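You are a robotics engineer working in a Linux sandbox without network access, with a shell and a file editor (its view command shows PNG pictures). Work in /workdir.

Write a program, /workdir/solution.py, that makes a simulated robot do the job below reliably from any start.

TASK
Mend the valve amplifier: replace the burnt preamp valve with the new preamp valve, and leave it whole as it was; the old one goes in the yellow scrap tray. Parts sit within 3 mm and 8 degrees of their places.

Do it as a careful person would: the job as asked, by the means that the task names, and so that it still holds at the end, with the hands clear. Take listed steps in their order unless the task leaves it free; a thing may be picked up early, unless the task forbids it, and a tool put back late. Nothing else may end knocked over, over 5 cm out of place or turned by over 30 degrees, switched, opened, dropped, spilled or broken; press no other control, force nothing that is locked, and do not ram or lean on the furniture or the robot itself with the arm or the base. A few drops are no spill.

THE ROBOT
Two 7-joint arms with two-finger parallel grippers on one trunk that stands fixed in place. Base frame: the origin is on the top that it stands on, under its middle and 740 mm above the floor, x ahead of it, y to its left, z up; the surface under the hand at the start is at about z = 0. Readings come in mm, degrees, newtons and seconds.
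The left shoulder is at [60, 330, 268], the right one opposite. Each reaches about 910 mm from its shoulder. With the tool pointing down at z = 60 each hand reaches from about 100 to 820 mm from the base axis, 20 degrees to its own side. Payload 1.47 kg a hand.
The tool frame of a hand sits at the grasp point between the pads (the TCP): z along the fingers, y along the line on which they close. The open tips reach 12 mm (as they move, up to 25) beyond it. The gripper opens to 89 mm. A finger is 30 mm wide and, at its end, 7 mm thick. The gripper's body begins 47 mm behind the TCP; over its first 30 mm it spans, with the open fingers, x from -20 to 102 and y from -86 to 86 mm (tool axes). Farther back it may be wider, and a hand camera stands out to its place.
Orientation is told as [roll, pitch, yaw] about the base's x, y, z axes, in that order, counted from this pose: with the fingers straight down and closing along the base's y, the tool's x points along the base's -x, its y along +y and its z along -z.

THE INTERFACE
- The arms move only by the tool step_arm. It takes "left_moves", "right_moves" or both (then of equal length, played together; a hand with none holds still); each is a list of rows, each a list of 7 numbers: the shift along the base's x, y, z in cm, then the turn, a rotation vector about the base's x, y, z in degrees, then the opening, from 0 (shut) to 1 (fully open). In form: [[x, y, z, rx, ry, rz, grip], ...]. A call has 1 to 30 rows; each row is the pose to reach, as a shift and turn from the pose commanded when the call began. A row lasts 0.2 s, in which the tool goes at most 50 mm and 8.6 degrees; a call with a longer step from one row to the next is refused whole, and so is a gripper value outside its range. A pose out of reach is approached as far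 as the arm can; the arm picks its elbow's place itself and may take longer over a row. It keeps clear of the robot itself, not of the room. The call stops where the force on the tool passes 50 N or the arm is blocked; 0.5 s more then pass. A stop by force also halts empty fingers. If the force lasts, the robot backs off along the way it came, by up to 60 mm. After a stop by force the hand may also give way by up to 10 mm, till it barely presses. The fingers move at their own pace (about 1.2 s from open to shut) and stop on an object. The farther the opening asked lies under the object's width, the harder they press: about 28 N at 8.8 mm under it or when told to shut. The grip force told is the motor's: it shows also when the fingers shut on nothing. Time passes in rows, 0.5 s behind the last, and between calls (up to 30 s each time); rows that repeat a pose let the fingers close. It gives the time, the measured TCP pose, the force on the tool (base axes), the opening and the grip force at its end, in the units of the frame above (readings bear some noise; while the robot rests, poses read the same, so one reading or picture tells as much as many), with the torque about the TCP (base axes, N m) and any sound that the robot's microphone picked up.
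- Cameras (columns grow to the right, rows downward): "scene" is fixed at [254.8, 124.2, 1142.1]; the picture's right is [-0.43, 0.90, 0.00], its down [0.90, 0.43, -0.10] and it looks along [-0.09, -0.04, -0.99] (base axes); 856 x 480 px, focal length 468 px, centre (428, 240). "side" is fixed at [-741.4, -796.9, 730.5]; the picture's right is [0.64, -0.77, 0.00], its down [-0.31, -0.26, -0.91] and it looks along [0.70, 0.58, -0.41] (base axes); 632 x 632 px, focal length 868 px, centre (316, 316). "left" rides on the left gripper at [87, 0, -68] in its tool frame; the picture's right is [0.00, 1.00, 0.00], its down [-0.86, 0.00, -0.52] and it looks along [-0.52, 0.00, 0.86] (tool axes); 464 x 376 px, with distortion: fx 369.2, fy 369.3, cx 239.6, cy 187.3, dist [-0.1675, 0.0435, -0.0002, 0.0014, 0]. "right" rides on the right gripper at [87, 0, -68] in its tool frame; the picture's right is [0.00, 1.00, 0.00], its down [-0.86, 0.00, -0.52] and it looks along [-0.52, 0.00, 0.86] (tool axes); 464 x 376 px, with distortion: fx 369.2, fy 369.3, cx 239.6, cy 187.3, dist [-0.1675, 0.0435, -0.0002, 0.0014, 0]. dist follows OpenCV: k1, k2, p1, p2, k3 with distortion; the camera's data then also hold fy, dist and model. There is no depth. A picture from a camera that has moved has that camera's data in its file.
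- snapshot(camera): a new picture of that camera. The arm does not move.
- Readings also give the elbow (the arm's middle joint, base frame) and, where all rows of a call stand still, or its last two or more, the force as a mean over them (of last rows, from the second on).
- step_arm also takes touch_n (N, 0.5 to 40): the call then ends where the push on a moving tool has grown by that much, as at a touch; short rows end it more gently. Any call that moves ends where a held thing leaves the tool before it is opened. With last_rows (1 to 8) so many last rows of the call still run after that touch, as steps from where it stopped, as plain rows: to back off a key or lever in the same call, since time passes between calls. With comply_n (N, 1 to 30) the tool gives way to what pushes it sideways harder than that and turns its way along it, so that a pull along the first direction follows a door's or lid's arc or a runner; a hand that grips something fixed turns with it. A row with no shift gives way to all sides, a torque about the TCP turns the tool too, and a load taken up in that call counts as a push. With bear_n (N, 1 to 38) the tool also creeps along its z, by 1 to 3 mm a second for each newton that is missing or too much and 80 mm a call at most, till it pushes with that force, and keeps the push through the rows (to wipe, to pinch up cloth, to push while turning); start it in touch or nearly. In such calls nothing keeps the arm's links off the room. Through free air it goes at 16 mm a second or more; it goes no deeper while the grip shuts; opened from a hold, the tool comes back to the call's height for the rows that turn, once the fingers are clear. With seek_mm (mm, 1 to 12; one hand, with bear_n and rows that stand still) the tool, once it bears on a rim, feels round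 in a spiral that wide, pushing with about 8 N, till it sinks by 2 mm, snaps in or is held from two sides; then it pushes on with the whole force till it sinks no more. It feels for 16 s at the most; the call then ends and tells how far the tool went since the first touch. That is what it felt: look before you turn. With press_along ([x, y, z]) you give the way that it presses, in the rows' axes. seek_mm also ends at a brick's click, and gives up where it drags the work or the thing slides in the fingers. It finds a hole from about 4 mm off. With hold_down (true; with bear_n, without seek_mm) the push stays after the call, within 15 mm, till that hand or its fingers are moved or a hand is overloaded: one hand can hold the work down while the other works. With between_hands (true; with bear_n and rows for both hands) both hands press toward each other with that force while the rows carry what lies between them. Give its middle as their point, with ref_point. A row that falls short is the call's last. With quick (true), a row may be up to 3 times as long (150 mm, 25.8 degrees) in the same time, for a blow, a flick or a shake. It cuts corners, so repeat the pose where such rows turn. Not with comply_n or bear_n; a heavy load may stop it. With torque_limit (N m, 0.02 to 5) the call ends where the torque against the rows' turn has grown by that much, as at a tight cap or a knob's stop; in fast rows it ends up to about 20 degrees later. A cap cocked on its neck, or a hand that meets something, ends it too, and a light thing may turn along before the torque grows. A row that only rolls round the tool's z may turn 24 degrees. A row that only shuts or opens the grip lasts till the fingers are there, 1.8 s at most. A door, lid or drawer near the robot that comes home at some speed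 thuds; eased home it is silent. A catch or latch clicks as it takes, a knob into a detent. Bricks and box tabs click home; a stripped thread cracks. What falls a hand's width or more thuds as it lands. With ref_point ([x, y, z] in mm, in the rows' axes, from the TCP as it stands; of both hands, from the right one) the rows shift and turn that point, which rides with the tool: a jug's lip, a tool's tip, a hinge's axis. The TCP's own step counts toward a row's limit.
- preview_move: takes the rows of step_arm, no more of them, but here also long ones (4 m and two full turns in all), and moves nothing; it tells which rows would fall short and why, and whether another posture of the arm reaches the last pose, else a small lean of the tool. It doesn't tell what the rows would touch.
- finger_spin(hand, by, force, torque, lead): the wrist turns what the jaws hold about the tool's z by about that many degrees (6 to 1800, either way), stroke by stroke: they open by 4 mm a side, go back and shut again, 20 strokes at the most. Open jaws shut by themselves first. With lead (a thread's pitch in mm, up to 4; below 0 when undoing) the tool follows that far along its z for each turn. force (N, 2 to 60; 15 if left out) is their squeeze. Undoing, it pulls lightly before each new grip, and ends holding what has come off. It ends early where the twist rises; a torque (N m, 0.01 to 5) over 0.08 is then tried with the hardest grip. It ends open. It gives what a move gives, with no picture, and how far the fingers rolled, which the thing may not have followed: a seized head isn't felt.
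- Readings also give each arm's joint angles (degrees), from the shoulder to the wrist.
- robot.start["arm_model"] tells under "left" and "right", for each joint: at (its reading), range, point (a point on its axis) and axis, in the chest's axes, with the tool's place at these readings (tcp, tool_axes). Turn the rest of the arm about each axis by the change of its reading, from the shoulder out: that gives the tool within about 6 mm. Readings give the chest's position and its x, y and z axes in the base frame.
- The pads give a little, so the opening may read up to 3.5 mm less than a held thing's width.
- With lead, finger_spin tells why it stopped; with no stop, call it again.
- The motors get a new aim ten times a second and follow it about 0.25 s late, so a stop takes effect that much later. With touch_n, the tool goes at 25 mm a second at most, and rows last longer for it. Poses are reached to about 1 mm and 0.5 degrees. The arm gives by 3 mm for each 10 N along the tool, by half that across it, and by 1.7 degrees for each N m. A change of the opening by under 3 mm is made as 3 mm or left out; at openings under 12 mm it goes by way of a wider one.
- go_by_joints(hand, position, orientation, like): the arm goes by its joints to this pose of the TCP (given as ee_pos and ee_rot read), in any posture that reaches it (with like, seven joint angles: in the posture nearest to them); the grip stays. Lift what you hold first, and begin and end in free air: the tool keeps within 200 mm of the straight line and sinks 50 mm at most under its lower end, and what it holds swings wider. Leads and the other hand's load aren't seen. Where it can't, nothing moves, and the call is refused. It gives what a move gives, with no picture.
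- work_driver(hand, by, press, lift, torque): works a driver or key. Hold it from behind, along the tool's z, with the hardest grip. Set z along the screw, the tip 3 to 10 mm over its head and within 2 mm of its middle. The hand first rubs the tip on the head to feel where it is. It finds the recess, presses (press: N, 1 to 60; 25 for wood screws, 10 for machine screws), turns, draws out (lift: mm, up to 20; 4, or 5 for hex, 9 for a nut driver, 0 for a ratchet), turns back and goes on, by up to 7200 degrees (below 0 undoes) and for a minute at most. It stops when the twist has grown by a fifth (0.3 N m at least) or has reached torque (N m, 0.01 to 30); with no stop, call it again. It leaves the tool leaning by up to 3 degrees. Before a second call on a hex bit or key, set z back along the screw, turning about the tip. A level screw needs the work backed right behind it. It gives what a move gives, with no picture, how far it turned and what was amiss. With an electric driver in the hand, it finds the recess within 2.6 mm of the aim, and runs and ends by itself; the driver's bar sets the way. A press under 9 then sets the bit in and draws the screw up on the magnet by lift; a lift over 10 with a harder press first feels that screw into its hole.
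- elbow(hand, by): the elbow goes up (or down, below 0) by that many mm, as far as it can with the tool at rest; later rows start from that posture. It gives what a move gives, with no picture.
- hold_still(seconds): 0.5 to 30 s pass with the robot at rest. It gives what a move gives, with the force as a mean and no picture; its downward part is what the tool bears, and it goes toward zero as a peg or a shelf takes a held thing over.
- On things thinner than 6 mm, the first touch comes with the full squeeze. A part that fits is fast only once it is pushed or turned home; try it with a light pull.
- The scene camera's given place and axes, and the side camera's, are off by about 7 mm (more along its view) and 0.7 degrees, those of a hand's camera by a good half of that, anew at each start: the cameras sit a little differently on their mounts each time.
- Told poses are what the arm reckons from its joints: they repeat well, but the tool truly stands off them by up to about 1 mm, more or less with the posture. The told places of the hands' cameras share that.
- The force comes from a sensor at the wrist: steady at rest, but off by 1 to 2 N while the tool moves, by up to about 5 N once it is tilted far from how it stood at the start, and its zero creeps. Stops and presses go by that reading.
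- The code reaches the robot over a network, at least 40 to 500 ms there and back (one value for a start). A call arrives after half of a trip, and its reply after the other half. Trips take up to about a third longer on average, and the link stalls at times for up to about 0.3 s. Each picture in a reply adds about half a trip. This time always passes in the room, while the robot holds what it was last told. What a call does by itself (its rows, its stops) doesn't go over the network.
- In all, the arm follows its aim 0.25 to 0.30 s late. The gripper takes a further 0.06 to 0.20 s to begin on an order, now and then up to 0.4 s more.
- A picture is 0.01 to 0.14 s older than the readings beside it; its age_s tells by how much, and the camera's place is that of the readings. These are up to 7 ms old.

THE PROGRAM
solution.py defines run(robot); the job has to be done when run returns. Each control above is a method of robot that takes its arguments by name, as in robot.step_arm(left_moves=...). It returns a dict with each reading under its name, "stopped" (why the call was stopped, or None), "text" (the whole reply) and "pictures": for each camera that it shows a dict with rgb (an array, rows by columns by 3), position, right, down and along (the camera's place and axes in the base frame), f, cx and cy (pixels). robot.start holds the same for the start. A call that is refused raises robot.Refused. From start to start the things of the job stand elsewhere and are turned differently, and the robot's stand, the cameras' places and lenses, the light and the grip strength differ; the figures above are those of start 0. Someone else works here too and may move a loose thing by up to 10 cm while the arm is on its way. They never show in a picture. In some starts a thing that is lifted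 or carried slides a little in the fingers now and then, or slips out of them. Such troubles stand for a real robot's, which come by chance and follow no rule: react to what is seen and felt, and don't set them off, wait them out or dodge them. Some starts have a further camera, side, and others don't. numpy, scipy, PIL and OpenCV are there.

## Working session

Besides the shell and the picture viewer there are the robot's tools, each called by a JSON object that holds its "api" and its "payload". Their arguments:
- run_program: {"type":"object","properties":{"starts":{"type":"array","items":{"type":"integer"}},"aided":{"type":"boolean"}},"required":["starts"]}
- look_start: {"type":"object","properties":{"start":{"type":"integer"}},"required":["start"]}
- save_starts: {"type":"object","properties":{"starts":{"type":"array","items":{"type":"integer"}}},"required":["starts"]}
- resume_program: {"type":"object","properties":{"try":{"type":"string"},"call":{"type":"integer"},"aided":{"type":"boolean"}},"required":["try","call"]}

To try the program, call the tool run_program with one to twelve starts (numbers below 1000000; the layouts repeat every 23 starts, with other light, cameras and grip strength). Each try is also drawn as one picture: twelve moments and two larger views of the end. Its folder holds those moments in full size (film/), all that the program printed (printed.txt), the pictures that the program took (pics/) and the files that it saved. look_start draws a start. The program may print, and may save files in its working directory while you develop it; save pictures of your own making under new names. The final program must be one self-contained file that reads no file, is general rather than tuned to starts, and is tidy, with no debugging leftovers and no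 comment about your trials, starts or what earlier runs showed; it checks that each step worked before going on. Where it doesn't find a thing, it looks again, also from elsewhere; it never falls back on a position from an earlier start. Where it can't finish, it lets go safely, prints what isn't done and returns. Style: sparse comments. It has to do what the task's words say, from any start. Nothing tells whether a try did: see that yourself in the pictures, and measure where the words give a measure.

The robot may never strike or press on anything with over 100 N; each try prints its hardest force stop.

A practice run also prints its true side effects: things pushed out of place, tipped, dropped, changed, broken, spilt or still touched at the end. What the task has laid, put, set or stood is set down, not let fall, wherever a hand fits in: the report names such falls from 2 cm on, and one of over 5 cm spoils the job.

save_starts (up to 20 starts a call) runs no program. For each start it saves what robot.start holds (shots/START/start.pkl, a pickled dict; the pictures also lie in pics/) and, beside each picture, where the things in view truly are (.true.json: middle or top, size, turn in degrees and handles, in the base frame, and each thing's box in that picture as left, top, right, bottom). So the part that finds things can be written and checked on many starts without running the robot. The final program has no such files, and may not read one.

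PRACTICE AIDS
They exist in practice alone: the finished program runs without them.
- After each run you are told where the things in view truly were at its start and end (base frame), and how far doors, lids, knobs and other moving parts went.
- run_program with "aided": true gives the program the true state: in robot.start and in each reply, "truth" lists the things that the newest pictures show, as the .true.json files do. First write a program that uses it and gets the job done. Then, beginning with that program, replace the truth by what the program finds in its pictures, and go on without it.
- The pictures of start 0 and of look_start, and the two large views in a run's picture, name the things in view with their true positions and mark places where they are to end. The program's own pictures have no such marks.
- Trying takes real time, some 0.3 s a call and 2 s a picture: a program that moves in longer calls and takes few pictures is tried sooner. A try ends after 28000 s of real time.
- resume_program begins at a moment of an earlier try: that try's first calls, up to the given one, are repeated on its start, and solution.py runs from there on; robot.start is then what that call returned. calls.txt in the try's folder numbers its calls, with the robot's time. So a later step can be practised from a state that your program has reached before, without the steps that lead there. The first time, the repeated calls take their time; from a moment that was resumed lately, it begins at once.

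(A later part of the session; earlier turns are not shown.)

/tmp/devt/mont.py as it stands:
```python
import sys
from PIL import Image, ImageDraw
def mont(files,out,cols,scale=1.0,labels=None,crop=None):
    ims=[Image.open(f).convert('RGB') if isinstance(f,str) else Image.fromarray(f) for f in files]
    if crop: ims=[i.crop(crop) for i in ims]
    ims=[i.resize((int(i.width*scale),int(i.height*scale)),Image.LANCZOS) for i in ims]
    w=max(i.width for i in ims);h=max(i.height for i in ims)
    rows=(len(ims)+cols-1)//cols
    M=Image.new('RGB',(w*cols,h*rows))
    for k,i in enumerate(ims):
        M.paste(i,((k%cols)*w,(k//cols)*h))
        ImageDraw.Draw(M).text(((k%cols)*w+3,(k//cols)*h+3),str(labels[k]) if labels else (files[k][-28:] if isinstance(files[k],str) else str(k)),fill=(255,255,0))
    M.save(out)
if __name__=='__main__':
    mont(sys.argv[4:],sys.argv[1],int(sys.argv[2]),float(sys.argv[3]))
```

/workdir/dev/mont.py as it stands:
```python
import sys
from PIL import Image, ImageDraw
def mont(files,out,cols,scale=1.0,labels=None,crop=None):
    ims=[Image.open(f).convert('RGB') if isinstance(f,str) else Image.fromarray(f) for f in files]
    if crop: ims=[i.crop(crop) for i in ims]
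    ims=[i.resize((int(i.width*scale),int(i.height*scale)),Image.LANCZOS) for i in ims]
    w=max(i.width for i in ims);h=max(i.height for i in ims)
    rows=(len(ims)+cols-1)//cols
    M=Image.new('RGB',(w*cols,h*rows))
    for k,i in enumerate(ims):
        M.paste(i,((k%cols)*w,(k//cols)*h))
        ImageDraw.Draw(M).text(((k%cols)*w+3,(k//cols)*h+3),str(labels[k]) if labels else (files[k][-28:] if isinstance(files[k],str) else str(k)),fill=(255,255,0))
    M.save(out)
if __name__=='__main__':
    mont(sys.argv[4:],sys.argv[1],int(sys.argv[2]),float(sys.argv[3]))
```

```bash
cd /workdir/dev; cat p5_steps.py; cat dbg.py; cat hook_drop.py; cat cases.py cagesets.py
```

```text
class Job(Worker):
    def __init__(self, robot):
        super().__init__(robot)
        self.amp, self.socket, self.cage, self.shield = Amplifier(), Socket(), Cage(), Shield()
        self.old, self.new = Valve('burnt valve'), Valve('new valve')
        self.tray, self.shots, self.troubled = None, [], False

    def survey(self):
        arm, shift = self.arm, 15 * len(self.shots)
        if not self.shots:
            for q in np.array([[100., -30, -100, 95, 0, 70, -90], [150, -10, -168, 80, 0, 75, -90]]):
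                self.other.by_joints(*self.other.forward(q)[:2], q)
        arm.move(arm.p + UP * max(400 - arm.p[2], 0), grip=OPEN)
        log('TAG', 'survey')
        for x, y in ((230, 470), (230, 100), (210, -200)):
            p, T = self.aim(np.array([x + shift, y, 0.]), 180 - shift / 2, 560, 20)
            q = arm.posture(p, T)
            if (q is not None and arm.by_joints(p, T, q)) or self.travel(p, T):
                self.shots.append(self.take())
        check(self.shots, 'the table is out of view')
        self.map_table()

    def map_table(self):
        room, pictures = self.room, [shot[0] for shot in self.shots]
        self.mount = measure_mount(pictures, self.told)
        self.grey = np.median([light_and_hue(picture['rgb'])[1] for picture in pictures], (0, 1, 2))
        views = [View(*shot, self.mount, OPEN, self.grey) for shot in self.shots]
        check(self.find_amp(views), 'the amplifier is not to be seen')
        check(self.find_tray(views), 'the scrap tray is not to be seen')
        score, board = room.match(views, 'green', 12, (44, 39))
        log('board', score, board.p)
        if score > .3:
            room.put('board', room.block(board, (50, 45), 12), room.disc(board.p, 20, 21))
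        self.new.pose, self.new.lost = board if score > .3 else self.amp.pose.moved(0, -220), True
        self.cage.pose = self.amp.pose.moved(0, 0, DECK)
        room.stamp(self.cage)
        room.scan(views)
        self.floor = 65

    def find_amp(self, views):
        amp, fits = Amplifier(), []
        score, chassis = self.room.match(views, 'red', 50, (72, 142))
        for turn in (0, 180):
            amp.pose = chassis.moved(0, 0, 0, turn).moved(-amp.BACK, 0)
            fits.append(amp.refit(views, [10, 10, .01, .01, .01, 4], reaches=(12, 8, 5, 3, 2)))
        pose, share = max(fits, key=itemgetter(1))
        log('amp', score, pose.p, share)
        if score > .3 and share > .3 and pose.gap(self.amp.pose) > 8:
            self.place_amp(pose)
        return score > .3 and share > .3

    def place_amp(self, pose):
        self.amp.pose, self.socket.pose = pose, pose.moved(0, self.amp.SOCKET, DECK)
        self.room.put('amplifier', *self.amp.heights(self.room))

    def find_tray(self, views):
        room = self.room
        score, tray = room.match(views, 'yellow', 18, (65, 50))
        log('tray', score, tray.p, bearing(tray.R[:, 0]))
        if score > .6:
            self.tray = tray
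            room.put('tray', room.block(tray, (66, 51), 26) - room.block(tray, (55, 40), 22))
        return score > .6

    def locate_tray(self):
        for i, place in enumerate([self.tray.p] + self.places_round(self.tray.p)):
            log('TAG', 'tray')
            views = self.look_round(place, 360 if i else 270, 1 if self.held else 2)
            if views and self.find_tray(views):
                return views
        raise Trouble('the scrap tray is nowhere to be seen')

    def locate_cage(self):
        cage, room, last = self.cage, self.room, self.cage.pose
        for place in self.places_round(cage.middle())[:4]:
            log('TAG', 'cage far')
            views = self.look_round(place * [1, 1, 0] + UP * 110, 380)
            for level in (0, DECK) * bool(views):
                within = np.linalg.norm(room.xy - place[:2], axis=-1) < 200
                score, handle = room.match(views, 'wood', level + 104, (8, 26), within)
                cage.pose = handle.moved(0, 0, level, 180 * (handle.R[:, 0] @ last.R[:, 0] < 0))
                cage.pose, share = cage.refit(views, [6, 6, .1, .01, .01, 8], reaches=(14, 10, 7, 4, 2, 2))
                if score > .3 and share > .4:
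                    cage.lost = False
                    return room.stamp(cage)
        cage.pose = last
        raise Trouble('the cage is not to be seen standing anywhere')

    def locate(self, part):
        if part is self.cage:
            return self.locate_cage()
        views = self.locate_rod(part, 4 if part is self.new else 3)
        if part is self.new and part.upright():
            part.find_stripe(views, self.room.without(part))

    def in_socket(self, part):
        return isinstance(part, Rod) and part.upright() and part.pose.gap(self.socket.pose) < 8

    def approach(self, part):
        """Brings the open hand over a part, and returns the place where it is to grip."""
        if not self.in_socket(part):
            return self.reach_for(part)
        p, part.span = self.socket.pose([0, 0, part.GRIP + 2]), part.width
        self.arm.move(grip=part.width + 14)
        check(self.travel(p + HOVER * UP, self.socket.pose.R @ tool(0)), 'the socket is out of reach')
        return p

    def sight(self, part, view):
        """How a part has shifted from where it was thought to be, or None if it isn't there."""
        if isinstance(part, Valve) and self.in_socket(part):
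            return Pose() if self.sight_socket(view) else None
        if isinstance(part, Valve) or not part.upright():
            finder = Finder(part, [view], self.room, part.middle())
            guesses, scores = finder.refine(finder.guess(part.pose).repeat(6, 0), 4, 1.2)
            log('sight', finder.pose(guesses[0]).p - part.pose.p, scores[0])
            return Pose() if scores[0] > -6 else None
        pose, share = part.refit([view], part.RESTING, reaches=FAR)
        return pose @ part.pose.inverse() if share > .6 else None

    def sight_socket(self, view):
        pose, share = self.socket.refit([view], self.socket.RESTING, reaches=WIDE)
        if share > .5 and self.socket.empty:
            self.socket.pose = pose
        return share > .5 and pose.gap(self.socket.pose) < 3

    def pick(self, part):
        arm = self.arm
        for doubts in range(3):
            before = part.middle()
            if part.lost or (part is self.new and not self.in_socket(part)):
                self.locate(part)
            found_again = doubts and np.linalg.norm(part.middle() - before) < 3
            p = self.approach(part)
            log('TAG', part.name, 'over')
            shift = self.sight(part, self.view()) or (found_again and Pose())
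            if shift:
                part.pose = shift @ part.pose
                break
            self.lose(part)
        check(shift, f'the {part.name} is not where it was seen')
        part.lost, seated = True, self.in_socket(part)
        if seated and part is self.shield:
            self.socket.pose = Pose(part.pose.p, self.socket.pose.R)
        self.take_hold(part, shift(p), shift.R @ arm.T)
        self.settle(part)
        self.carry(part, 100 if part is self.cage else 66 if seated else 30)

    def lose(self, part):
        part.lost = True
        self.arm.move(self.arm.p + UP * 60)
        if part.pose.p[2] > DECK - 5:
            self.recheck_amp()

    def recheck_amp(self):
        log('TAG', 'amp')
        views = self.look_round(self.amp.pose([30, 0, DECK]), 450)
        check(views and self.find_amp(views), 'the amplifier is not to be seen')

    def settle(self, part):
        """Works out where the closed fingers have brought a part that still rests on its place."""
        hand = Pose(self.arm.pos, self.arm.T)
        if isinstance(part, Rod) and part.span == part.width:
            local = hand.inverse() @ part.pose
            axis = unit(local.R[:, 2] * [1, 0, 1])
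            part.pose = hand @ Pose(local([0, 0, 30]) * [1, 0, 1], spin(np.degrees(np.cross(local.R[:, 2], axis))) @ local.R)
            part.pose = part.pose.moved(0, 0, -30)
        part.marked = False
        if part is self.old or hand.R[:, 2] @ part.pose.R[:, 2] > -.998:
            return
        log('TAG', part.name, 'grip')
        view = self.view()
        if part is self.new and not part.find_stripe([view], Room()):
            return
        pose, share = part.refit([view], part.GRIPPED, Pose(part.pose([0, 0, part.length]), hand.R), WIDE)
        if share > .3:
            part.pose, part.marked = pose, share > .5

    def park(self):
        places = {self.cage: ((45, 123), (60, 400)), self.shield: ((30, 30), (120, 200))}
        half, near = places.get(self.held, ((40, 40), (150, -190)))
        if self.in_hand.R[2, 2] > -.9:
            half, near = (45, 45), (30, 630)
        self.set_down(self.free_spots(half, self.amp.pose.moved(*near)))

    def press_home(self, home, clear):
        """Lowers the held part from the height clear onto its home, pushes it in and lets go."""
        arm, part, snaps = self.arm, self.held, self.arm.snaps
        p, T = self.pose_for(home)
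        arm.move(p + UP * clear, T, step=8, rest=2)
        above = self.lower(p, 4)
        if above > 13:
            arm.move(rest=8, bear_n=6, seek_mm=3)
            above = self.lower(np.r_[arm.p[:2], p[2]], 4)
        check(abs(above) < 13, f'the {part.name} does not go onto its place')
        for more, options in ((0, {}), (3, {}), (6, {}), (6, {'seek_mm': 3})):
            arm.move(rest=9, bear_n=part.PUSH + more, **options)
            if arm.snaps > snaps or arm.stopped:
                break
        if not arm.stopped:
            arm.move(arm.p + UP * (part.PUSH + more) / 4, rest=1)
        check(arm.snaps > snaps, f'the {part.name} did not snap home')
        self.in_hand = Pose(arm.pos, arm.T).inverse() @ home
        self.let_go()
        log('TAG', part.name, 'home')
        view = self.view()
        if part is self.new:
            arm.move(T=self.socket.pose.R @ tool(0), rest=1)
            view = self.view()
            part.find_stripe([view], Room())
        part.pose, share = part.refit([view], part.SEATED)
        off = home.inverse() @ part.pose
        log('off', off.p, bearing(off.R[:, 0]), share)
        check(share > .5 and off.gap(Pose()) < 2.5 and abs(bearing(off.R[:, 0])) < 5, f'the {part.name} does not sit right')

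    def take_cage_off(self):
        cage = self.cage
        if not cage.lost:
            log('TAG', 'cage round')
            pose, share = cage.refit(self.look_round(cage.pose([0, 0, cage.ROOF]), 220), cage.RESTING, reaches=WIDE)
            cage.lost = share < .4
        if cage.lost:
            self.locate_cage()
        else:
            cage.pose = pose
        if cage.pose.gap(self.amp.pose.moved(0, 0, DECK)) < 12:
            self.place_amp(cage.pose.moved(0, 0, -DECK))
        self.pick(cage)
        self.shield.pose = self.socket.pose.moved(0, 0, 0, 180)
        self.room.stamp(self.shield)
        self.park()

    def take_shield_off(self):
        self.old.pose = self.socket.pose.moved(0, 0, 2)
        self.room.stamp(self.old)
        self.pick(self.shield)
        self.park()

    def scrap_old_valve(self):
        old = self.old
        self.pick(old)
        self.socket.empty = True
        self.locate_tray()
        self.set_down([self.tray.moved(x, 0, 4) for x in (0, 25, -25)], stand=False)
        finder = Finder(old, self.locate_tray(), self.room, self.tray.p)
        guesses, scores = finder.search(85)
        log('found', guesses[0], scores[0])
        old.lost = True
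        check(scores[0] > -2 and (abs(self.tray.inverse()(finder.pose(guesses[0])([0, 0, 27]))) < [60, 45, 40]).all(),
              'the burnt valve is not in the tray')

    def held_straight(self):
        return self.in_hand.R[2, 2] < -.995 and self.in_hand.p[2] > self.held.GRIP - 6

    def keyed(self):
        """Whether the new valve is held straight, with its stripe toward the camera."""
        return self.held_straight() and self.new.marked and abs(bearing(self.in_hand.R[:, 0])) < 30

    def fit_new_valve(self):
        valve = self.new
        for _ in range(4):
            self.pick(valve)
            if self.keyed():
                break
            self.park()
        check(self.held, 'the new valve could not be taken with its stripe in view')
        home = lambda: self.socket.pose.moved(0, 0, 2, 180)
        check(self.travel(*self.pose_for(home().moved(0, 0, 42))), 'the socket is out of reach')
        log('TAG', 'socket')
        view = self.view()
        check(self.sight_socket(view), 'the socket is not where it was')
        self.follow_held()
        check(valve.find_stripe([view], Room()), 'the stripe has turned out of view')
        self.in_hand = Pose(self.arm.pos, self.arm.T).inverse() @ valve.pose
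        self.gauge(view)
        check(self.keyed(), 'the new valve has turned in the fingers')
        self.press_home(home(), 16)
        self.socket.empty = False

    def put_shield_on(self):
        self.pick(self.shield)
        for _ in range(3):
            if self.held_straight():
                break
            self.park()
            self.pick(self.shield)
        home = self.socket.pose.moved(0, 0, 0, bearing(DOWN @ self.in_hand.R[:, 0]))
        check(self.travel(*self.pose_for(home.moved(0, 0, 72))), 'the socket is out of reach')
        log('TAG', 'shield up')
        view = self.view()
        check(self.sight_socket(view), 'the socket is not where it was')
        self.gauge(view)
        self.press_home(home, 66)

    def put_cage_on(self):
        self.pick(self.cage)
        home = self.amp.pose.moved(0, 0, DECK)
        check(self.travel(*self.pose_for(home.moved(0, 0, 100))), 'the amplifier is out of reach')
        log('TAG', 'cage up')
        self.gauge(self.view())
        self.press_home(home, 90)

    def recover(self):
        """After trouble: notes where a dropped part should lie, sets a held one down, and frees the hand."""
        arm, part = self.arm, self.held
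        if part and arm.width < part.span - 3:
            self.held, part.lost = None, True
            part.pose = Pose(arm.pos * [1, 1, 0], self.amp.pose.R)
        elif not part and arm.grip == 0:
            arm.move(grip=arm.width + 14)
        if self.shield.lost and np.linalg.norm((self.shield.pose.p - self.socket.pose.p)[:2]) < 20:
            self.shield.pose, self.shield.lost = self.socket.pose.moved(0, 0, 0, 180), False
        arm.move(arm.p + UP * np.clip(260 - arm.p[2], 0, 100), step=10)
        if self.held:
            self.park()

    def attempt(self, step, tries=4):
        for _ in range(tries):
            try:
                if self.troubled:
                    self.recover()
                self.troubled = False
                step()
                return True
            except (Trouble, self.robot.Refused) as trouble:
                print(f'Trouble: {trouble}.')
                log('TROUBLE', trouble)
                self.troubled = True
        return False

    def withdraw(self):
        arm = self.arm
        if self.troubled:
            self.attempt(lambda: None, 2)
        if self.held:
            self.lower(arm.p * [1, 1, 0], 3)
            self.let_go()
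        arm.move(arm.p + UP * max(320 - arm.p[2], 0))


def run(robot):
    robot = Spy(robot)
    job = Job(robot)
    log_job(job)
    steps = [(job.survey, 'find the amplifier'), (job.take_cage_off, 'take the cage off'),
             (job.take_shield_off, 'take the shield off'), (job.scrap_old_valve, 'put the burnt valve in the scrap tray'),
             (job.fit_new_valve, 'fit the new valve'), (job.put_shield_on, 'put the shield back'),
             (job.put_cage_on, 'put the cage back')]
    while steps and job.attempt(steps[0][0]):
        steps.pop(0)
    job.withdraw()
    print('Not done: ' + ', '.join(words for _, words in steps) + '.' if steps else 'The amplifier is mended.')

import pickle as _pk
_D={}
def log(*a):
    if a[0]=='TAG': _D['spy'].tag='_'.join(a[1:]).replace(' ','_'); return
    if a[0] in('found','sight','off','refit','TROUBLE','stripe'): a=a+tuple(_truth(a))
    with open('log.txt','a') as f: print(*[np.round(x,2) if isinstance(x,(np.ndarray,float)) else x for x in a],file=f)
class Spy:
    def __init__(s,r): s.r=r; s.start=r.start; s.Refused=r.Refused; s.n=0; s.truth={}; s.tag=''; s.note(r.start); s.pics=[]; s.last=r.start; _D['spy']=s
    def note(s,o):
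        for t in o.get('truth',[]): s.truth[t['name']+('_top' if 'top' in t else '')]=t
    def __getattr__(s,name):
        def call(**kw):
            s.n+=1
            try: o=getattr(s.r,name)(**kw)
            except s.Refused as e:
                log(s.n,name,'REFUSED',str(e)[:200]); raise
            s.note(o)
            opt={k:v for k,v in kw.items() if not k.endswith('_moves') and k not in('position','orientation','like','hand')}
            h='right' if 'right_moves' in kw or kw.get('hand')=='right' else 'left'
            if name=='snapshot':
                p=dict(o['pictures'][kw['camera']]); p.pop('rgb')
                s.pics.append(dict(n=s.n,tag=s.tag,cam=kw['camera'],pic=p,truth=o.get('truth'),pos=s.last['left_ee_pos'],rot=s.last['left_ee_rot'],w=s.last['left_grip_width']))
                cv2.imwrite(f"v{s.n:03d}_{s.tag}.png",o['pictures'][kw['camera']]['rgb'][...,::-1])
                _pk.dump(s.pics,open('pics.pkl','wb'))
                log(s.n,'snap',s.tag)
            elif name=='preview_move':
                if 'every row is in reach' not in o['text']: log(s.n,'preview',o['text'][:120])
            else:
                s.last=o
                extra=[l[:150] for l in o['text'].split('\n') if not l.startswith(('left_','right_','time','chest','left joints allow','right joints allow'))]
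                log(s.n,name[:4],h[0],'t',o['time'],o[h+'_ee_pos'],o[h+'_ee_rot'],'F',o[h+'_contact_force'],'M',o[h+'_moment'],'w',o[h+'_grip_width'],'J',[int(j) for j in o[h+'_joint angles']],opt or '',extra or '')
            return o
        return call

NAMES={'cage':'valve cage','shield':'valve shield','burnt':'burnt preamp valve','new':'new preamp valve','socket':'new preamp valve'}
def _truth(a):
    s=_D['spy']; t=s.truth.get(NAMES.get(s.tag.split('_')[0]))
    return ['| T',t['centre'],t['yaw'],t['tilt']] if t else []
def log_job(job):
    _D['job']=job
    if 'hook' in globals(): hook(job)

MODE='rod'
def hook(job):
    rng=np.random.default_rng(int(job.robot.start['pictures']['left']['rgb'].sum()))
    spy=job.robot; real=spy.__getattr__('step_arm')
    if MODE=='cage': plan=[['cage',0,int(rng.integers(19,29))]]
    else: plan=[[n,int(rng.integers(0,2)) if n=='shield' else 0,int(rng.integers(6,34))] for n in rng.choice(['shield','burnt valve','new valve'],2,replace=False)]
    log('PLAN',plan); st=dict(last=None,count={})
    def step(**kw):
        part=job.held; rows=kw['left_moves']
        if part is not st['last'] and part: st['count'][part.name]=st['count'].get(part.name,-1)+1
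        st['last']=part
        for pl in plan:
            if part and pl[0]==part.name and st['count'][part.name]>=pl[1] and len(kw)==1 and rows[0][6]==0 and len(rows)>2:
                if pl[2]>=len(rows): pl[2]-=len(rows); continue
                k=pl[2]; plan.remove(pl)
                rows=rows[:k]+[r[:6]+[(part.span+12)/OPEN] for r in (rows+rows[-1:]*2)[k:k+2]]
                real(left_moves=rows); o=real(left_moves=[[0,0,0,0,0,0,0]]); log('DROP',part.name,o['left_ee_pos'])
                return dict(o,stopped='left the tool')
        return real(**kw)
    spy.step_arm=step
    if MODE=='cage':
        def stop():
            raise SystemExit
        job.take_shield_off=job.scrap_old_valve=job.fit_new_valve=job.put_shield_on=job.put_cage_on=lambda:None
import sys,pickle,os; sys.path.insert(0,'/workdir/dev')
from ds import *
import types
g=lib('p1_core','p1_looks','p2_view','p3_room','p3_sparts','p3_tfind','p4_job','p5_steps'); g['log']=lambda *a:None
N={'v':'new preamp valve','d':'new preamp valve','s':'valve shield','o':'burnt preamp valve'}
START=pickle.load(open('/workdir/shots/0/start.pkl','rb'))
def offline(d):
    """mount, grey, room things for a run"""
    f=f'/tmp/cache_{d}.pkl'
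    if os.path.exists(f): return pickle.load(open(f,'rb'))
    S=[p for p in shots(d) if p['tag']=='survey']
    job=g['Job'](types.SimpleNamespace(start=START))
    job.shots=[(p['pic'],np.array(p['pos'],float),g['camera_axes'](p['pic'])@TOLD[1].T) for p in S]; job.told=TOLD; job.map_table()
    out=dict(mount=job.mount,grey=job.grey,things={k:v.astype(np.float16) for k,v in job.room.things.items()},bare=job.room.bare)
    pickle.dump(out,open(f,'wb')); return out
def mkview(p,mount,grey):
    q=p['pic']; T=np.array([q[k] for k in('right','down','along')]).T@TOLD[1].T
    v=g['View'](q,np.array(p['pos'],float),T,mount,p['w'],grey); v.info=p; return v
def load(d,tags):
    o=offline(d); return [mkview(p,o['mount'],o['grey']) for p in shots(d,tags)]
def room_of(d,cage=True):
    o=offline(d); r=g['Room'](); r.things={k:v.astype(float) for k,v in o['things'].items()}; r.bare=o['bare']
    r.put('x' if cage else 'cage'); return r
RUNS=[d.split('/')[-1] for d in sorted(glob.glob('/workdir/runs/01[0-4]_*'))]
def cases(runs=RUNS):
    for d in runs:
        P=pickle.load(open(f'/workdir/runs/{d}/pics.pkl','rb'))
        for k in 'vsod':
            T=[t for p in P if p['tag'] in(k+'far',k+'near') for t in p['truth'] if t['name']==N[k]]
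            if T: yield d,k,T[-1]
from cases import *
globals().update({k:v for k,v in g.items() if k!='log'})
def cage_sets(first=1,runs='0[23]*'):
    for d in sorted(x.split('/')[-1] for x in glob.glob('/workdir/runs/'+runs)):
        f=f'/workdir/runs/{d}/pics.pkl'
        if not os.path.exists(f): continue
        P=pickle.load(open(f,'rb'))
        if not P[0]['truth'] or not any(p['tag']=='cage_far' for p in P): continue
        groups=[]; last=None
        for p in P:
            if p['tag'] in('cage_far','cage_near'):
                if last==p['tag'] and len(groups[-1])<3: groups[-1].append(p)
                else: groups.append([p])
            last=p['tag']
        S=None; seen=[]
        for ps in groups:
            T=[t for p in ps for t in p['truth'] if t['name']=='valve cage']
            if not T: continue
            key=(T[0]['centre'],ps[0]['tag'])
            if seen.count(key)>=first: continue
            seen.append(key)
            S=S or shots(d); o=offline(d)
            yield d,ps[0]['tag'],T[0],[mkview(p,o['mount'],o['grey']) for p in S if p['n'] in [q['n'] for q in ps]]
if __name__=='__main__':
    ims=[]
    for d,tag,t,V in cage_sets():
        print(d,tag,t['centre'],t['yaw'],t['tilt'],len(V))
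        if t['tilt']>10 and len(ims)<24:
            v=V[len(ims)//2%3]; level=np.median(v.light[v.mask('grey')])
            dark=cv2.morphologyEx(v.light,cv2.MORPH_OPEN,np.ones((7,7)))-level
            cue=np.clip(-dark/.5-1,-1,1)*(np.linalg.norm(v.hue,axis=-1)<.25)
            im=np.uint8(np.dstack([cue*127+128]*3)*v.clear[...,None]); im[v.mask('wood')]=(255,160,0)
            ims+=[np.uint8(np.clip(v.rgb*1.3,0,255)),im]
    mont(ims,'/tmp/m1.png',6,.5)
```

```bash
cd /workdir/dev; grep -n -B25 -A25 "TROUBLE" /workdir/runs/031_start212/log.txt | cut -c1-260 | head -150
```

```text
113-119 step l t 224.8 [150.6, 655.6, 139.4] [-0.2, 0.0, -14.9] F [0.3, 0.3, -0.5] M [-0.05, 0.03, 0.0] w 50.9 J [-60, -18, -13, 150, -5, 47, 95]  
114-120 snap new_valve_near
115-122 step l t 229.4 [168.0, 665.1, 139.0] [0.0, 0.0, -105.1] F [0.2, 0.2, -0.3] M [-0.02, 0.02, -0.01] w 50.9 J [-45, -16, -26, 148, -10, 47, 10]  
116-123 snap new_valve_near
117-125 step l t 234.4 [179.3, 647.5, 138.8] [-0.2, 0.0, 165.0] F [0.4, 0.1, -0.2] M [-0.02, 0.04, -0.01] w 50.9 J [-31, -22, -38, 150, -18, 48, -69]  
118-126 snap new_valve_near
119-found [161.96 652.43   0.    -7.29   0.  ] 2.13 | T [162.0, 651.0, 27.0] -84.0 0
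120-stripe [0.39 0.68 0.01 0.02] 222 | T [162.0, 651.0, 27.0] -84.0 0
121-127 step l t 242.8 [179.3, 647.5, 138.8] [-0.2, 0.0, 165.0] F [0.2, -0.1, -0.2] M [0.01, 0.02, -0.01] w 38.9 J [-31, -22, -38, 150, -18, 48, -69]  
122-128 elbo l t 244.2 [179.3, 647.5, 138.5] [-0.1, 0.0, 165.0] F [0.3, 0.0, -0.4] M [0.0, 0.03, 0.0] w 38.9 J [-43, -19, -25, 150, -11, 47, -75] {'by': 120} ['left hand out of reach, approached as far as the arm can: row 1']
123-130 step l t 250.3 [166.0, 651.1, 101.5] [-0.2, -0.1, -31.5] F [0.4, 0.1, -0.3] M [-0.01, 0.03, -0.01] w 38.9 J [-65, -12, -6, 153, -2, 39, 78]  
124-131 step l t 252.9 [162.0, 652.3, 89.7] [-0.2, -0.1, 15.2] F [0.3, 0.0, -0.2] M [-0.01, 0.05, 0.0] w 38.9 J [-70, -10, -2, 154, 0, 36, 123]  
125-grasp 14.19 39 [161.96 652.43  48.  ] [ 0.    0.   15.43]
126-132 snap new_valve_over
127-sight [ 1.61 -2.16 -0.  ] 5.43 | T [162.0, 651.0, 27.0] -84.0 0
128-133 step l t 254.8 [161.9, 652.2, 89.5] [-0.2, -0.1, 15.2] F [0.3, -0.1, -0.2] M [0.0, 0.04, 0.0] w 38.9 J [-70, -10, -2, 154, 0, 36, 122]  
129-134 step l t 257.8 [161.4, 651.7, 47.8] [-0.2, -0.1, 15.2] F [0.4, -0.1, -0.5] M [0.01, 0.05, 0.01] w 38.9 J [-70, -3, -2, 155, 0, 27, 122] {'touch_n': 4} 
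130-135 step l t 259.5 [161.4, 651.8, 47.9] [-0.2, -0.1, 15.2] F [0.3, 0.0, -0.3] M [0.0, 0.04, 0.0] w 20.9 J [-70, -3, -2, 155, 0, 27, 122]  
131-136 snap new_valve_grip
132-stripe [0.89] 352 | T [162.0, 652.0, 27.0] -84.0 1
133-refit new valve 1 [ 0.65 -0.    0.    0.   -0.   -0.53] 0.83 | T [162.0, 652.0, 27.0] -84.0 1
134-137 step l t 263.1 [161.8, 652.2, 77.8] [-0.2, -0.1, 15.2] F [0.4, 0.0, -0.4] M [-0.02, 0.04, -0.01] w 20.9 J [-69, -8, -2, 154, 0, 34, 122]  
135-138 preview left hand would fall short: row 27, 28 (row 27: joint 2, 7 at its end (1 is at the shoulder); short by 15.0 mm and 378.0
136-139 preview left hand would fall short: row 28, 29 (row 28: joint 2, 7 at its end (1 is at the shoulder); short by 12.0 mm and 378.0
137-140 preview left hand would fall short: row 26, 27 (row 26: joint 2, 7 at its end (1 is at the shoulder); short by 14.0 mm and 383.0
138:TROUBLE the socket is out of reach | T [162.0, 652.0, 57.0] -84.0 1
139-141 step l t 268.4 [162.1, 652.0, 177.7] [-0.2, -0.1, 15.2] F [0.4, 0.2, -0.2] M [-0.01, 0.05, 0.0] w 20.9 J [-73, -22, 0, 147, 0, 54, 122]  
140-143 step l t 275.0 [302.3, -87.8, 123.6] [-0.1, -0.3, -103.6] F [0.1, -0.2, -0.2] M [0.03, -0.01, 0.01] w 20.9 J [-59, -22, 115, 121, 26, 51, 117]  
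141-144 step l t 277.1 [303.2, -188.8, 74.2] [0.2, -0.1, -119.9] F [0.3, 0.1, -0.3] M [-0.01, 0.04, 0.0] w 20.9 J [-75, -40, 132, 100, 36, 54, 102]  
142-145 step l t 280.2 [303.7, -188.4, 48.1] [0.2, -0.1, -119.9] F [0.4, -0.4, 0.2] M [0.02, 0.04, 0.0] w 20.9 J [-76, -43, 133, 101, 39, 52, 100] {'touch_n': 2} ["stopped in row 11 (left hand): the force on the tool changed by as much as was asked; the comman
143-146 step l t 281.7 [303.7, -188.4, 48.0] [0.2, -0.1, -119.8] F [0.3, -0.1, -0.1] M [0.02, 0.04, 0.01] w 34.3 J [-76, -43, 133, 101, 39, 52, 100]  
144-147 step l t 283.6 [303.4, -188.7, 90.1] [0.2, -0.1, -119.9] F [0.2, 0.0, -0.2] M [0.01, 0.01, 0.0] w 34.3 J [-73, -40, 129, 100, 36, 56, 102]  
145-148 step l t 285.1 [303.5, -188.7, 89.9] [0.2, -0.1, -119.9] F [0.2, 0.0, -0.1] M [0.01, 0.01, -0.01] w 50.4 J [-73, -40, 129, 100, 36, 56, 102]  
146-149 elbo l t 286.7 [303.3, -189.0, 90.0] [0.2, 0.0, -119.9] F [0.3, 0.0, -0.1] M [0.01, 0.04, -0.01] w 50.4 J [-96, -30, 158, 101, 13, 50, 116] {'by': 120} ['left hand out of reach, approached as far as the arm can: row 1']
147-151 step l t 289.0 [244.5, -171.6, 137.3] [0.0, 0.2, -110.0] F [0.2, -0.3, -0.2] M [0.05, 0.02, 0.0] w 50.4 J [-80, -20, 147, 109, 13, 53, 130]  
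148-152 snap new_valve_near
149-153 elbo l t 290.8 [244.7, -171.6, 137.1] [-0.1, 0.2, -110.0] F [0.3, -0.2, -0.1] M [0.04, 0.04, 0.0] w 50.4 J [-80, -20, 147, 109, 13, 54, 130] {'by': 120} ['left hand out of reach, approached as far as the arm can: row 1']
150-155 step l t 293.7 [315.8, -180.5, 137.0] [0.2, 0.1, -150.0] F [0.2, 0.1, -0.1] M [-0.01, 0.01, -0.01] w 50.4 J [-91, -27, 150, 99, 15, 56, 83]  
151-156 snap new_valve_near
152-157 elbo l t 295.8 [315.9, -180.6, 137.2] [0.2, 0.1, -149.9] F [0.3, 0.1, -0.1] M [-0.01, 0.04, 0.0] w 50.4 J [-104, -24, 166, 100, 6, 55, 89] {'by': 120} ['left hand out of reach, approached as far as the arm can: row 1']
153-159 step l t 300.1 [311.8, -201.0, 136.8] [0.1, 0.0, 120.1] F [0.4, 0.1, -0.1] M [0.0, 0.04, -0.01] w 50.4 J [-90, -31, 149, 94, 18, 59, -6]  
154-160 snap new_valve_near
155-161 elbo l t 302.1 [311.5, -201.1, 137.1] [0.1, 0.0, 120.1] F [0.3, 0.0, -0.1] M [0.01, 0.04, 0.0] w 50.4 J [-100, -28, 161, 95, 10, 58, -2] {'by': 120} ['left hand out of reach, approached as far as the arm can: row 1']
156-163 step l t 306.4 [291.3, -196.4, 136.3] [0.0, 0.1, 30.3] F [0.1, 0.2, -0.1] M [-0.02, 0.01, 0.0] w 50.4 J [-89, -28, 151, 98, 15, 57, -93]  
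157-164 snap new_valve_near
158-found [ 304.57 -189.21    0.     -0.78    0.  ] 1.29 | T [303.0, -189.0, 27.0] 140.0 0
159-stripe [0.39 0.61 0.   0.01] 86 | T [303.0, -189.0, 27.0] 140.0 0
160-165 step l t 314.4 [291.4, -196.5, 136.4] [0.0, 0.1, 29.8] F [0.1, -0.2, -0.1] M [0.04, 0.01, 0.0] w 38.4 J [-89, -28, 151, 98, 15, 57, -94]  
161-166 elbo l t 315.9 [291.0, -196.5, 137.3] [0.0, 0.1, 29.8] F [0.2, -0.1, -0.1] M [0.03, 0.01, 0.0] w 38.4 J [-103, -25, 168, 98, 6, 56, -88] {'by': 120} ['left hand out of reach, approached as far as the arm can: row 1']
162-168 step l t 322.1 [300.7, -191.3, 104.4] [-0.1, 0.1, -165.3] F [0.3, -0.1, 0.0] M [0.03, 0.04, 0.0] w 38.4 J [-70, -41, 125, 98, 38, 60, 56]  
163-169 step l t 324.9 [304.4, -189.2, 90.0] [0.1, 0.1, -105.5] F [0.3, -0.1, -0.1] M [0.03, 0.04, 0.0] w 38.4 J [-66, -49, 117, 98, 48, 63, 109]  
```

```bash
cd /workdir/dev; cat ds.py | head -60; ls /workdir/runs/029_start3/ /workdir/runs/029_start3/pics | head -50; head -20 /workdir/runs/029_start3/log.txt | cut -c1-200
```

```text
import pickle,glob,numpy as np,cv2,sys
sys.path.insert(0,'/workdir/dev')
from cam import Cam
from mont import mont
def shots(d,tags=None):
    d=glob.glob('/workdir/runs/'+d)[0]; out=[]
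    for p in pickle.load(open(d+'/pics.pkl','rb')):
        if tags and p['tag'] not in tags: continue
        if p['cam']!='left' and not tags: continue
        q=dict(p['pic']); q['rgb']=cv2.imread(f"{d}/v{p['n']:03d}_{p['tag']}.png")[...,::-1].copy()
        p['pic']=q; p['c']=Cam(q); p['run']=d.split('/')[-1]
        p['t']={t['name']+('_top' if 'top' in t else ''):t for t in p['truth'] or []}
        out.append(p)
    return out
def crop(p,X,mm=45,size=220,gain=1.6,img=None):
    c=p['c']; u,v=c.px(X)[0]; r=mm*369/np.linalg.norm(np.array(X)-c.o); s=size/(2*r)
    M=np.array([[s,0,size/2-s*u],[0,s,size/2-s*v]])
    im=cv2.warpAffine(c.rgb if img is None else img,M,(size,size),flags=cv2.INTER_CUBIC)
    return np.clip(im*float(gain),0,255).astype(np.uint8)
FULL=['008_start1','009_start3','009_start7','009_start10','009_start13','009_start16']
ALL=FULL+['009_start5','009_start18','009_start19']
import os
def lib(*parts):
    g={}
    exec(''.join(open(f'/workdir/dev/{p}.py').read() for p in parts),g); return g
def told_of(d):
    n=int(d.split('start')[1]); s=pickle.load(open(f'/workdir/shots/{n}/start.pkl','rb')); return s
def draw(view,curves,gain=1.5,scale=2,col=(0,255,0)):
    im=cv2.resize(np.clip(view.rgb*gain,0,255).astype(np.uint8),None,fx=scale,fy=scale,interpolation=cv2.INTER_CUBIC)
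    for pts in curves:
        for u,v in view.pixel(pts):
            if abs(u)<2000 and abs(v)<2000: cv2.circle(im,(int((u+.5)*scale*16-8),int((v+.5)*scale*16-8)),16,col,-1,cv2.LINE_AA,4)
    return im
TOLD=(np.array([86.5,0,-68.]),np.array([[0,1,0],[-.8560,0,-.5170],[-.5170,0,.8560]]).T)
def view_of(g,p,mount=TOLD):
    q=p['pic']; T=np.array([q[k] for k in('right','down','along')]).T@TOLD[1].T
    return g['View'](q,np.array(p['pos'],float),T,mount,p['w'])
def views_of(g,d,tags=None):
    S=shots(d); m=g['measure_mount']([p['pic'] for p in S if p['w']>88 and p['tag'] in('survey','vfar','cage')],TOLD)
    out=[]
    for p in S:
        if tags is None or p['tag'] in tags:
            v=view_of(g,p,m); v.info=p; out.append(v)
    return out
/workdir/runs/029_start3/:
calls.txt
film
film.png
log.txt
pics
pics.pkl
printed.txt
solution.py
v005_survey.png
v007_survey.png
v009_survey.png
v012_cage_round.png
v015_cage_round.png
v018_cage_round.png
v022_cage_over.png
v026_cage_grip.png
v034_cage_far.png
v037_cage_far.png
v040_cage_far.png
v044_cage_over.png
v048_cage_grip.png

/workdir/runs/029_start3/pics:
000_left.json
000_left.png
000_right.json
000_right.png
000_scene.json
000_scene.png
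000_side.json
000_side.png
006_left.json
006_left.png
009_left.json
009_left.png
011_left.json
011_left.png
015_left.json
015_left.png
018_left.json
018_left.png
022_left.json
022_left.png
026_left.json
026_left.png
031_left.json
031_left.png
041_left.json
041_left.png
PLAN [['cage', 0, 19]]
1 go_b r t 2.4 [606.3, -377.8, 326.2] [9.0, 29.4, -91.7] F [-0.7, 0.1, 0.0] M [-0.01, -0.1, -0.06] w 88.8 J [99, -32, -97, 94, -3, 70, -87]  
2 go_b r t 4.3 [611.6, -516.4, 408.7] [15.0, 2.3, -108.0] F [0.6, -0.1, 0.1] M [0.02, 0.09, 0.0] w 88.8 J [140, -10, -157, 79, -2, 75, -88]  
3 step l t 5.3 [412.0, 209.9, 399.5] [-0.1, -0.1, 0.0] F [-0.3, -0.1, 0.1] M [0.02, -0.05, 0.01] w 88.8 J [87, -33, -46, 106, -23, 97, -137]  
4 go_b l t 8.5 [279.6, 470.5, 455.2] [0.2, 20.1, -180.0] F [0.2, -0.1, 0.0] M [0.01, 0.04, 0.02] w 88.8 J [-35, -49, -4, 123, 9, 90, -37]  
5 snap survey
6 go_b l t 11.2 [279.2, 99.8, 455.9] [-0.1, 19.9, 179.8] F [0.4, 0.1, 0.0] M [-0.03, 0.07, 0.01] w 88.8 J [50, -36, 5, 115, -13, 88, 53]  
7 snap survey
8 go_b l t 13.4 [259.2, -200.2, 455.7] [0.0, 20.1, -179.9] F [0.2, 0.1, -0.1] M [-0.02, 0.04, 0.01] w 88.8 J [79, 20, -2, 55, -19, 98, 74]  
9 snap survey
refit amplifier 3 [-9.81  1.78 -0.    0.    0.    1.96] 0.63
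refit amplifier 3 [-1.25 -4.31 -0.   -0.    0.    1.94] 0.27
amp 0.59860903 [134.78  69.15  -0.  ] 0.63
tray 0.952345 [ 264. -282.    0.] 2.0
board 0.7309567 [  90. -162.    0.]
11 step l t 19.6 [135.8, 93.9, 278.0] [0.0, 0.2, -105.0] F [0.1, 0.2, 0.1] M [-0.02, 0.01, 0.01] w 88.8 J [72, -46, 0, 146, 0, 80, 147]  
12 snap cage_round
14 step l t 22.7 [159.0, 74.0, 277.7] [-0.2, 0.0, -179.9] F [0.0, 0.5, 0.1] M [-0.09, -0.01, 0.0] w 88.8 J [92, -43, -17, 143, -12, 79, 81]  
15 snap cage_round
17 step l t 26.5 [139.7, 45.3, 278.0] [0.0, -0.1, 90.2] F [0.2, 0.3, 0.2] M [-0.04, 0.02, 0.0] w 88.8 J [118, -44, -32, 139, -22, 81, 8]  
```

View /workdir/runs/031_start202/film.png

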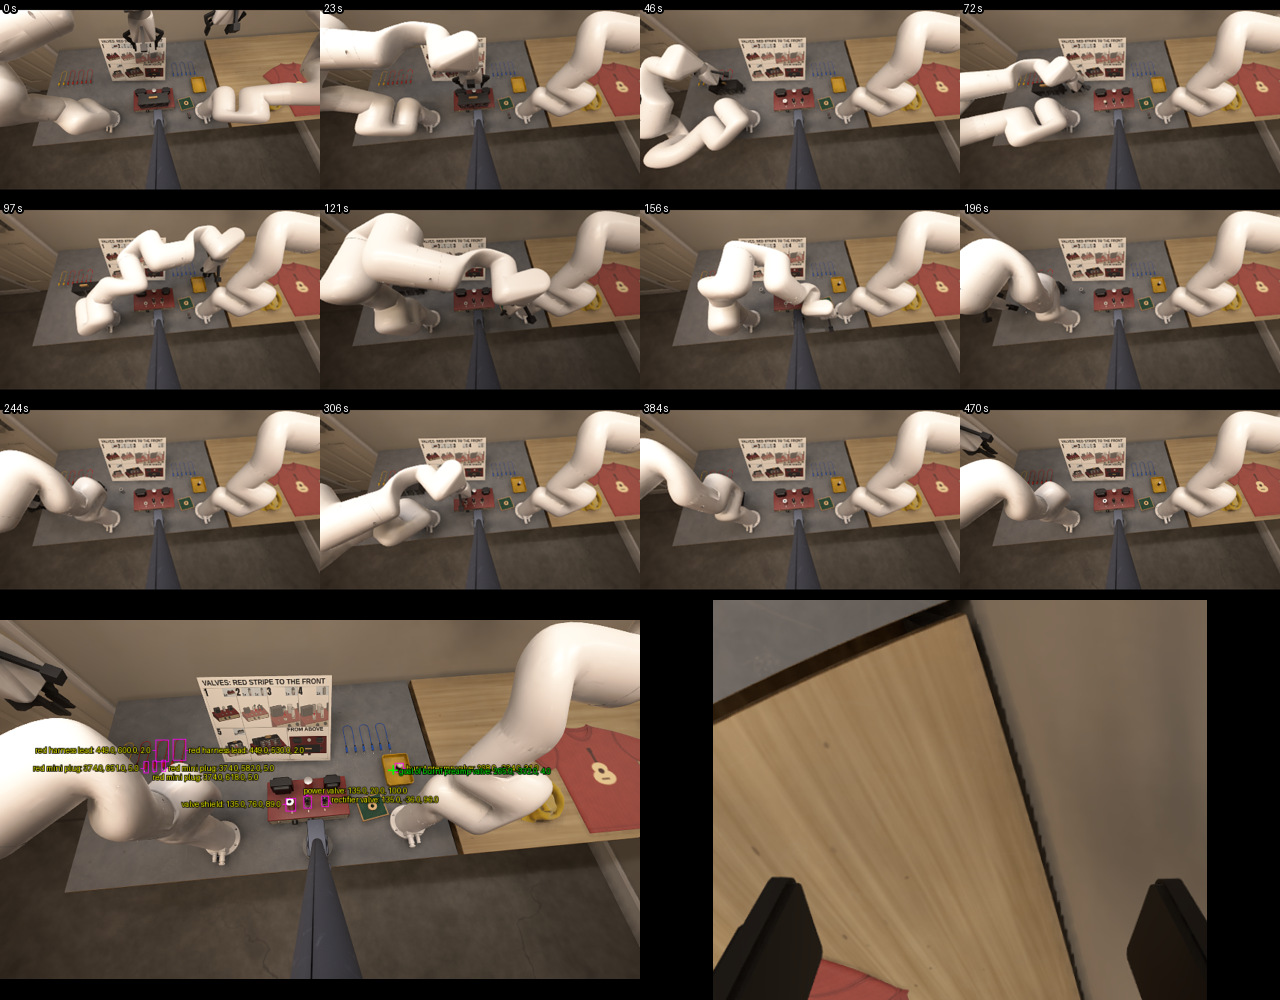

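```bash
cd /workdir/runs; for d in 02[2-8]_* 031_*; do grep -H -B1 "left the tool\|slipped" $d/log.txt | grep "left the tool" | sed 's/\/log.txt:/ /' | awk '{print $1,$2,$6,$7,$8,$9}' ; done | head -60; grep -h "left the tool" 031_start202/log.txt | cut -c1-400; cat 031_start202/printed.txt
```

```text
024_start27 27 45.3 [134.9, 70.4, 264.0]
024_start27 167 306.3 [267.2, 518.7, 189.3]
025_start42 189 392.6 [287.7, 492.1, 189.3]
025_start42 210 430.7 [245.1, 355.1, 234.7]
026_start46 27 39.4 [135.4, 19.9, 228.5]
026_start54 29 45.3 [271.1, 441.1, 191.2]
027_start78 134 221.5 [241.5, 199.6, 148.0]
027_start82 154 297.2 [255.0, 531.6, 163.8]
031_start200 27 46.2 [135.1, 19.6, 275.8]
031_start200 190 344.0 [232.7, 283.7, 247.2]
031_start202 204 334.0 [291.0, 489.6, 164.3]
031_start202 223 362.4 [290.6, 488.2, 215.7]
031_start203 27 39.7 [135.5, 19.7, 223.8]
031_start203 204 338.8 [290.8, 488.3, 151.6]
031_start207 44 78.5 [286.1, 238.1, 96.8]
031_start210 29 53.3 [254.5, 531.4, 142.2]
204 step l t 334.0 [291.0, 489.6, 164.3] [-0.1, -0.1, 90.2] F [0.2, 0.5, 0.9] M [-0.08, 0.02, -0.01] w 0.0 J [-23, -35, -10, 158, -7, 56, -118]  ['head pan, tilt: [-5.8, 70.3]', 'stopped in row 12 (left hand): the held thing left the tool; the commanded pose is now the measured one']
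223 step l t 362.4 [290.6, 488.2, 215.7] [0.0, 0.0, 90.5] F [0.0, 0.4, 0.5] M [-0.06, -0.02, 0.0] w 0.0 J [-32, -38, -2, 152, -1, 66, -122]  ['head pan, tilt: [-5.8, 70.3]', 'stopped in row 18 (left hand): the held thing left the tool; the commanded pose is now the measured one']
Trouble: the cage did not come up.
Trouble: the cage did not come up.
Trouble: the cage is not to be seen standing anywhere.
Trouble: the cage is not to be seen standing anywhere.
Not done: put the cage back.
```

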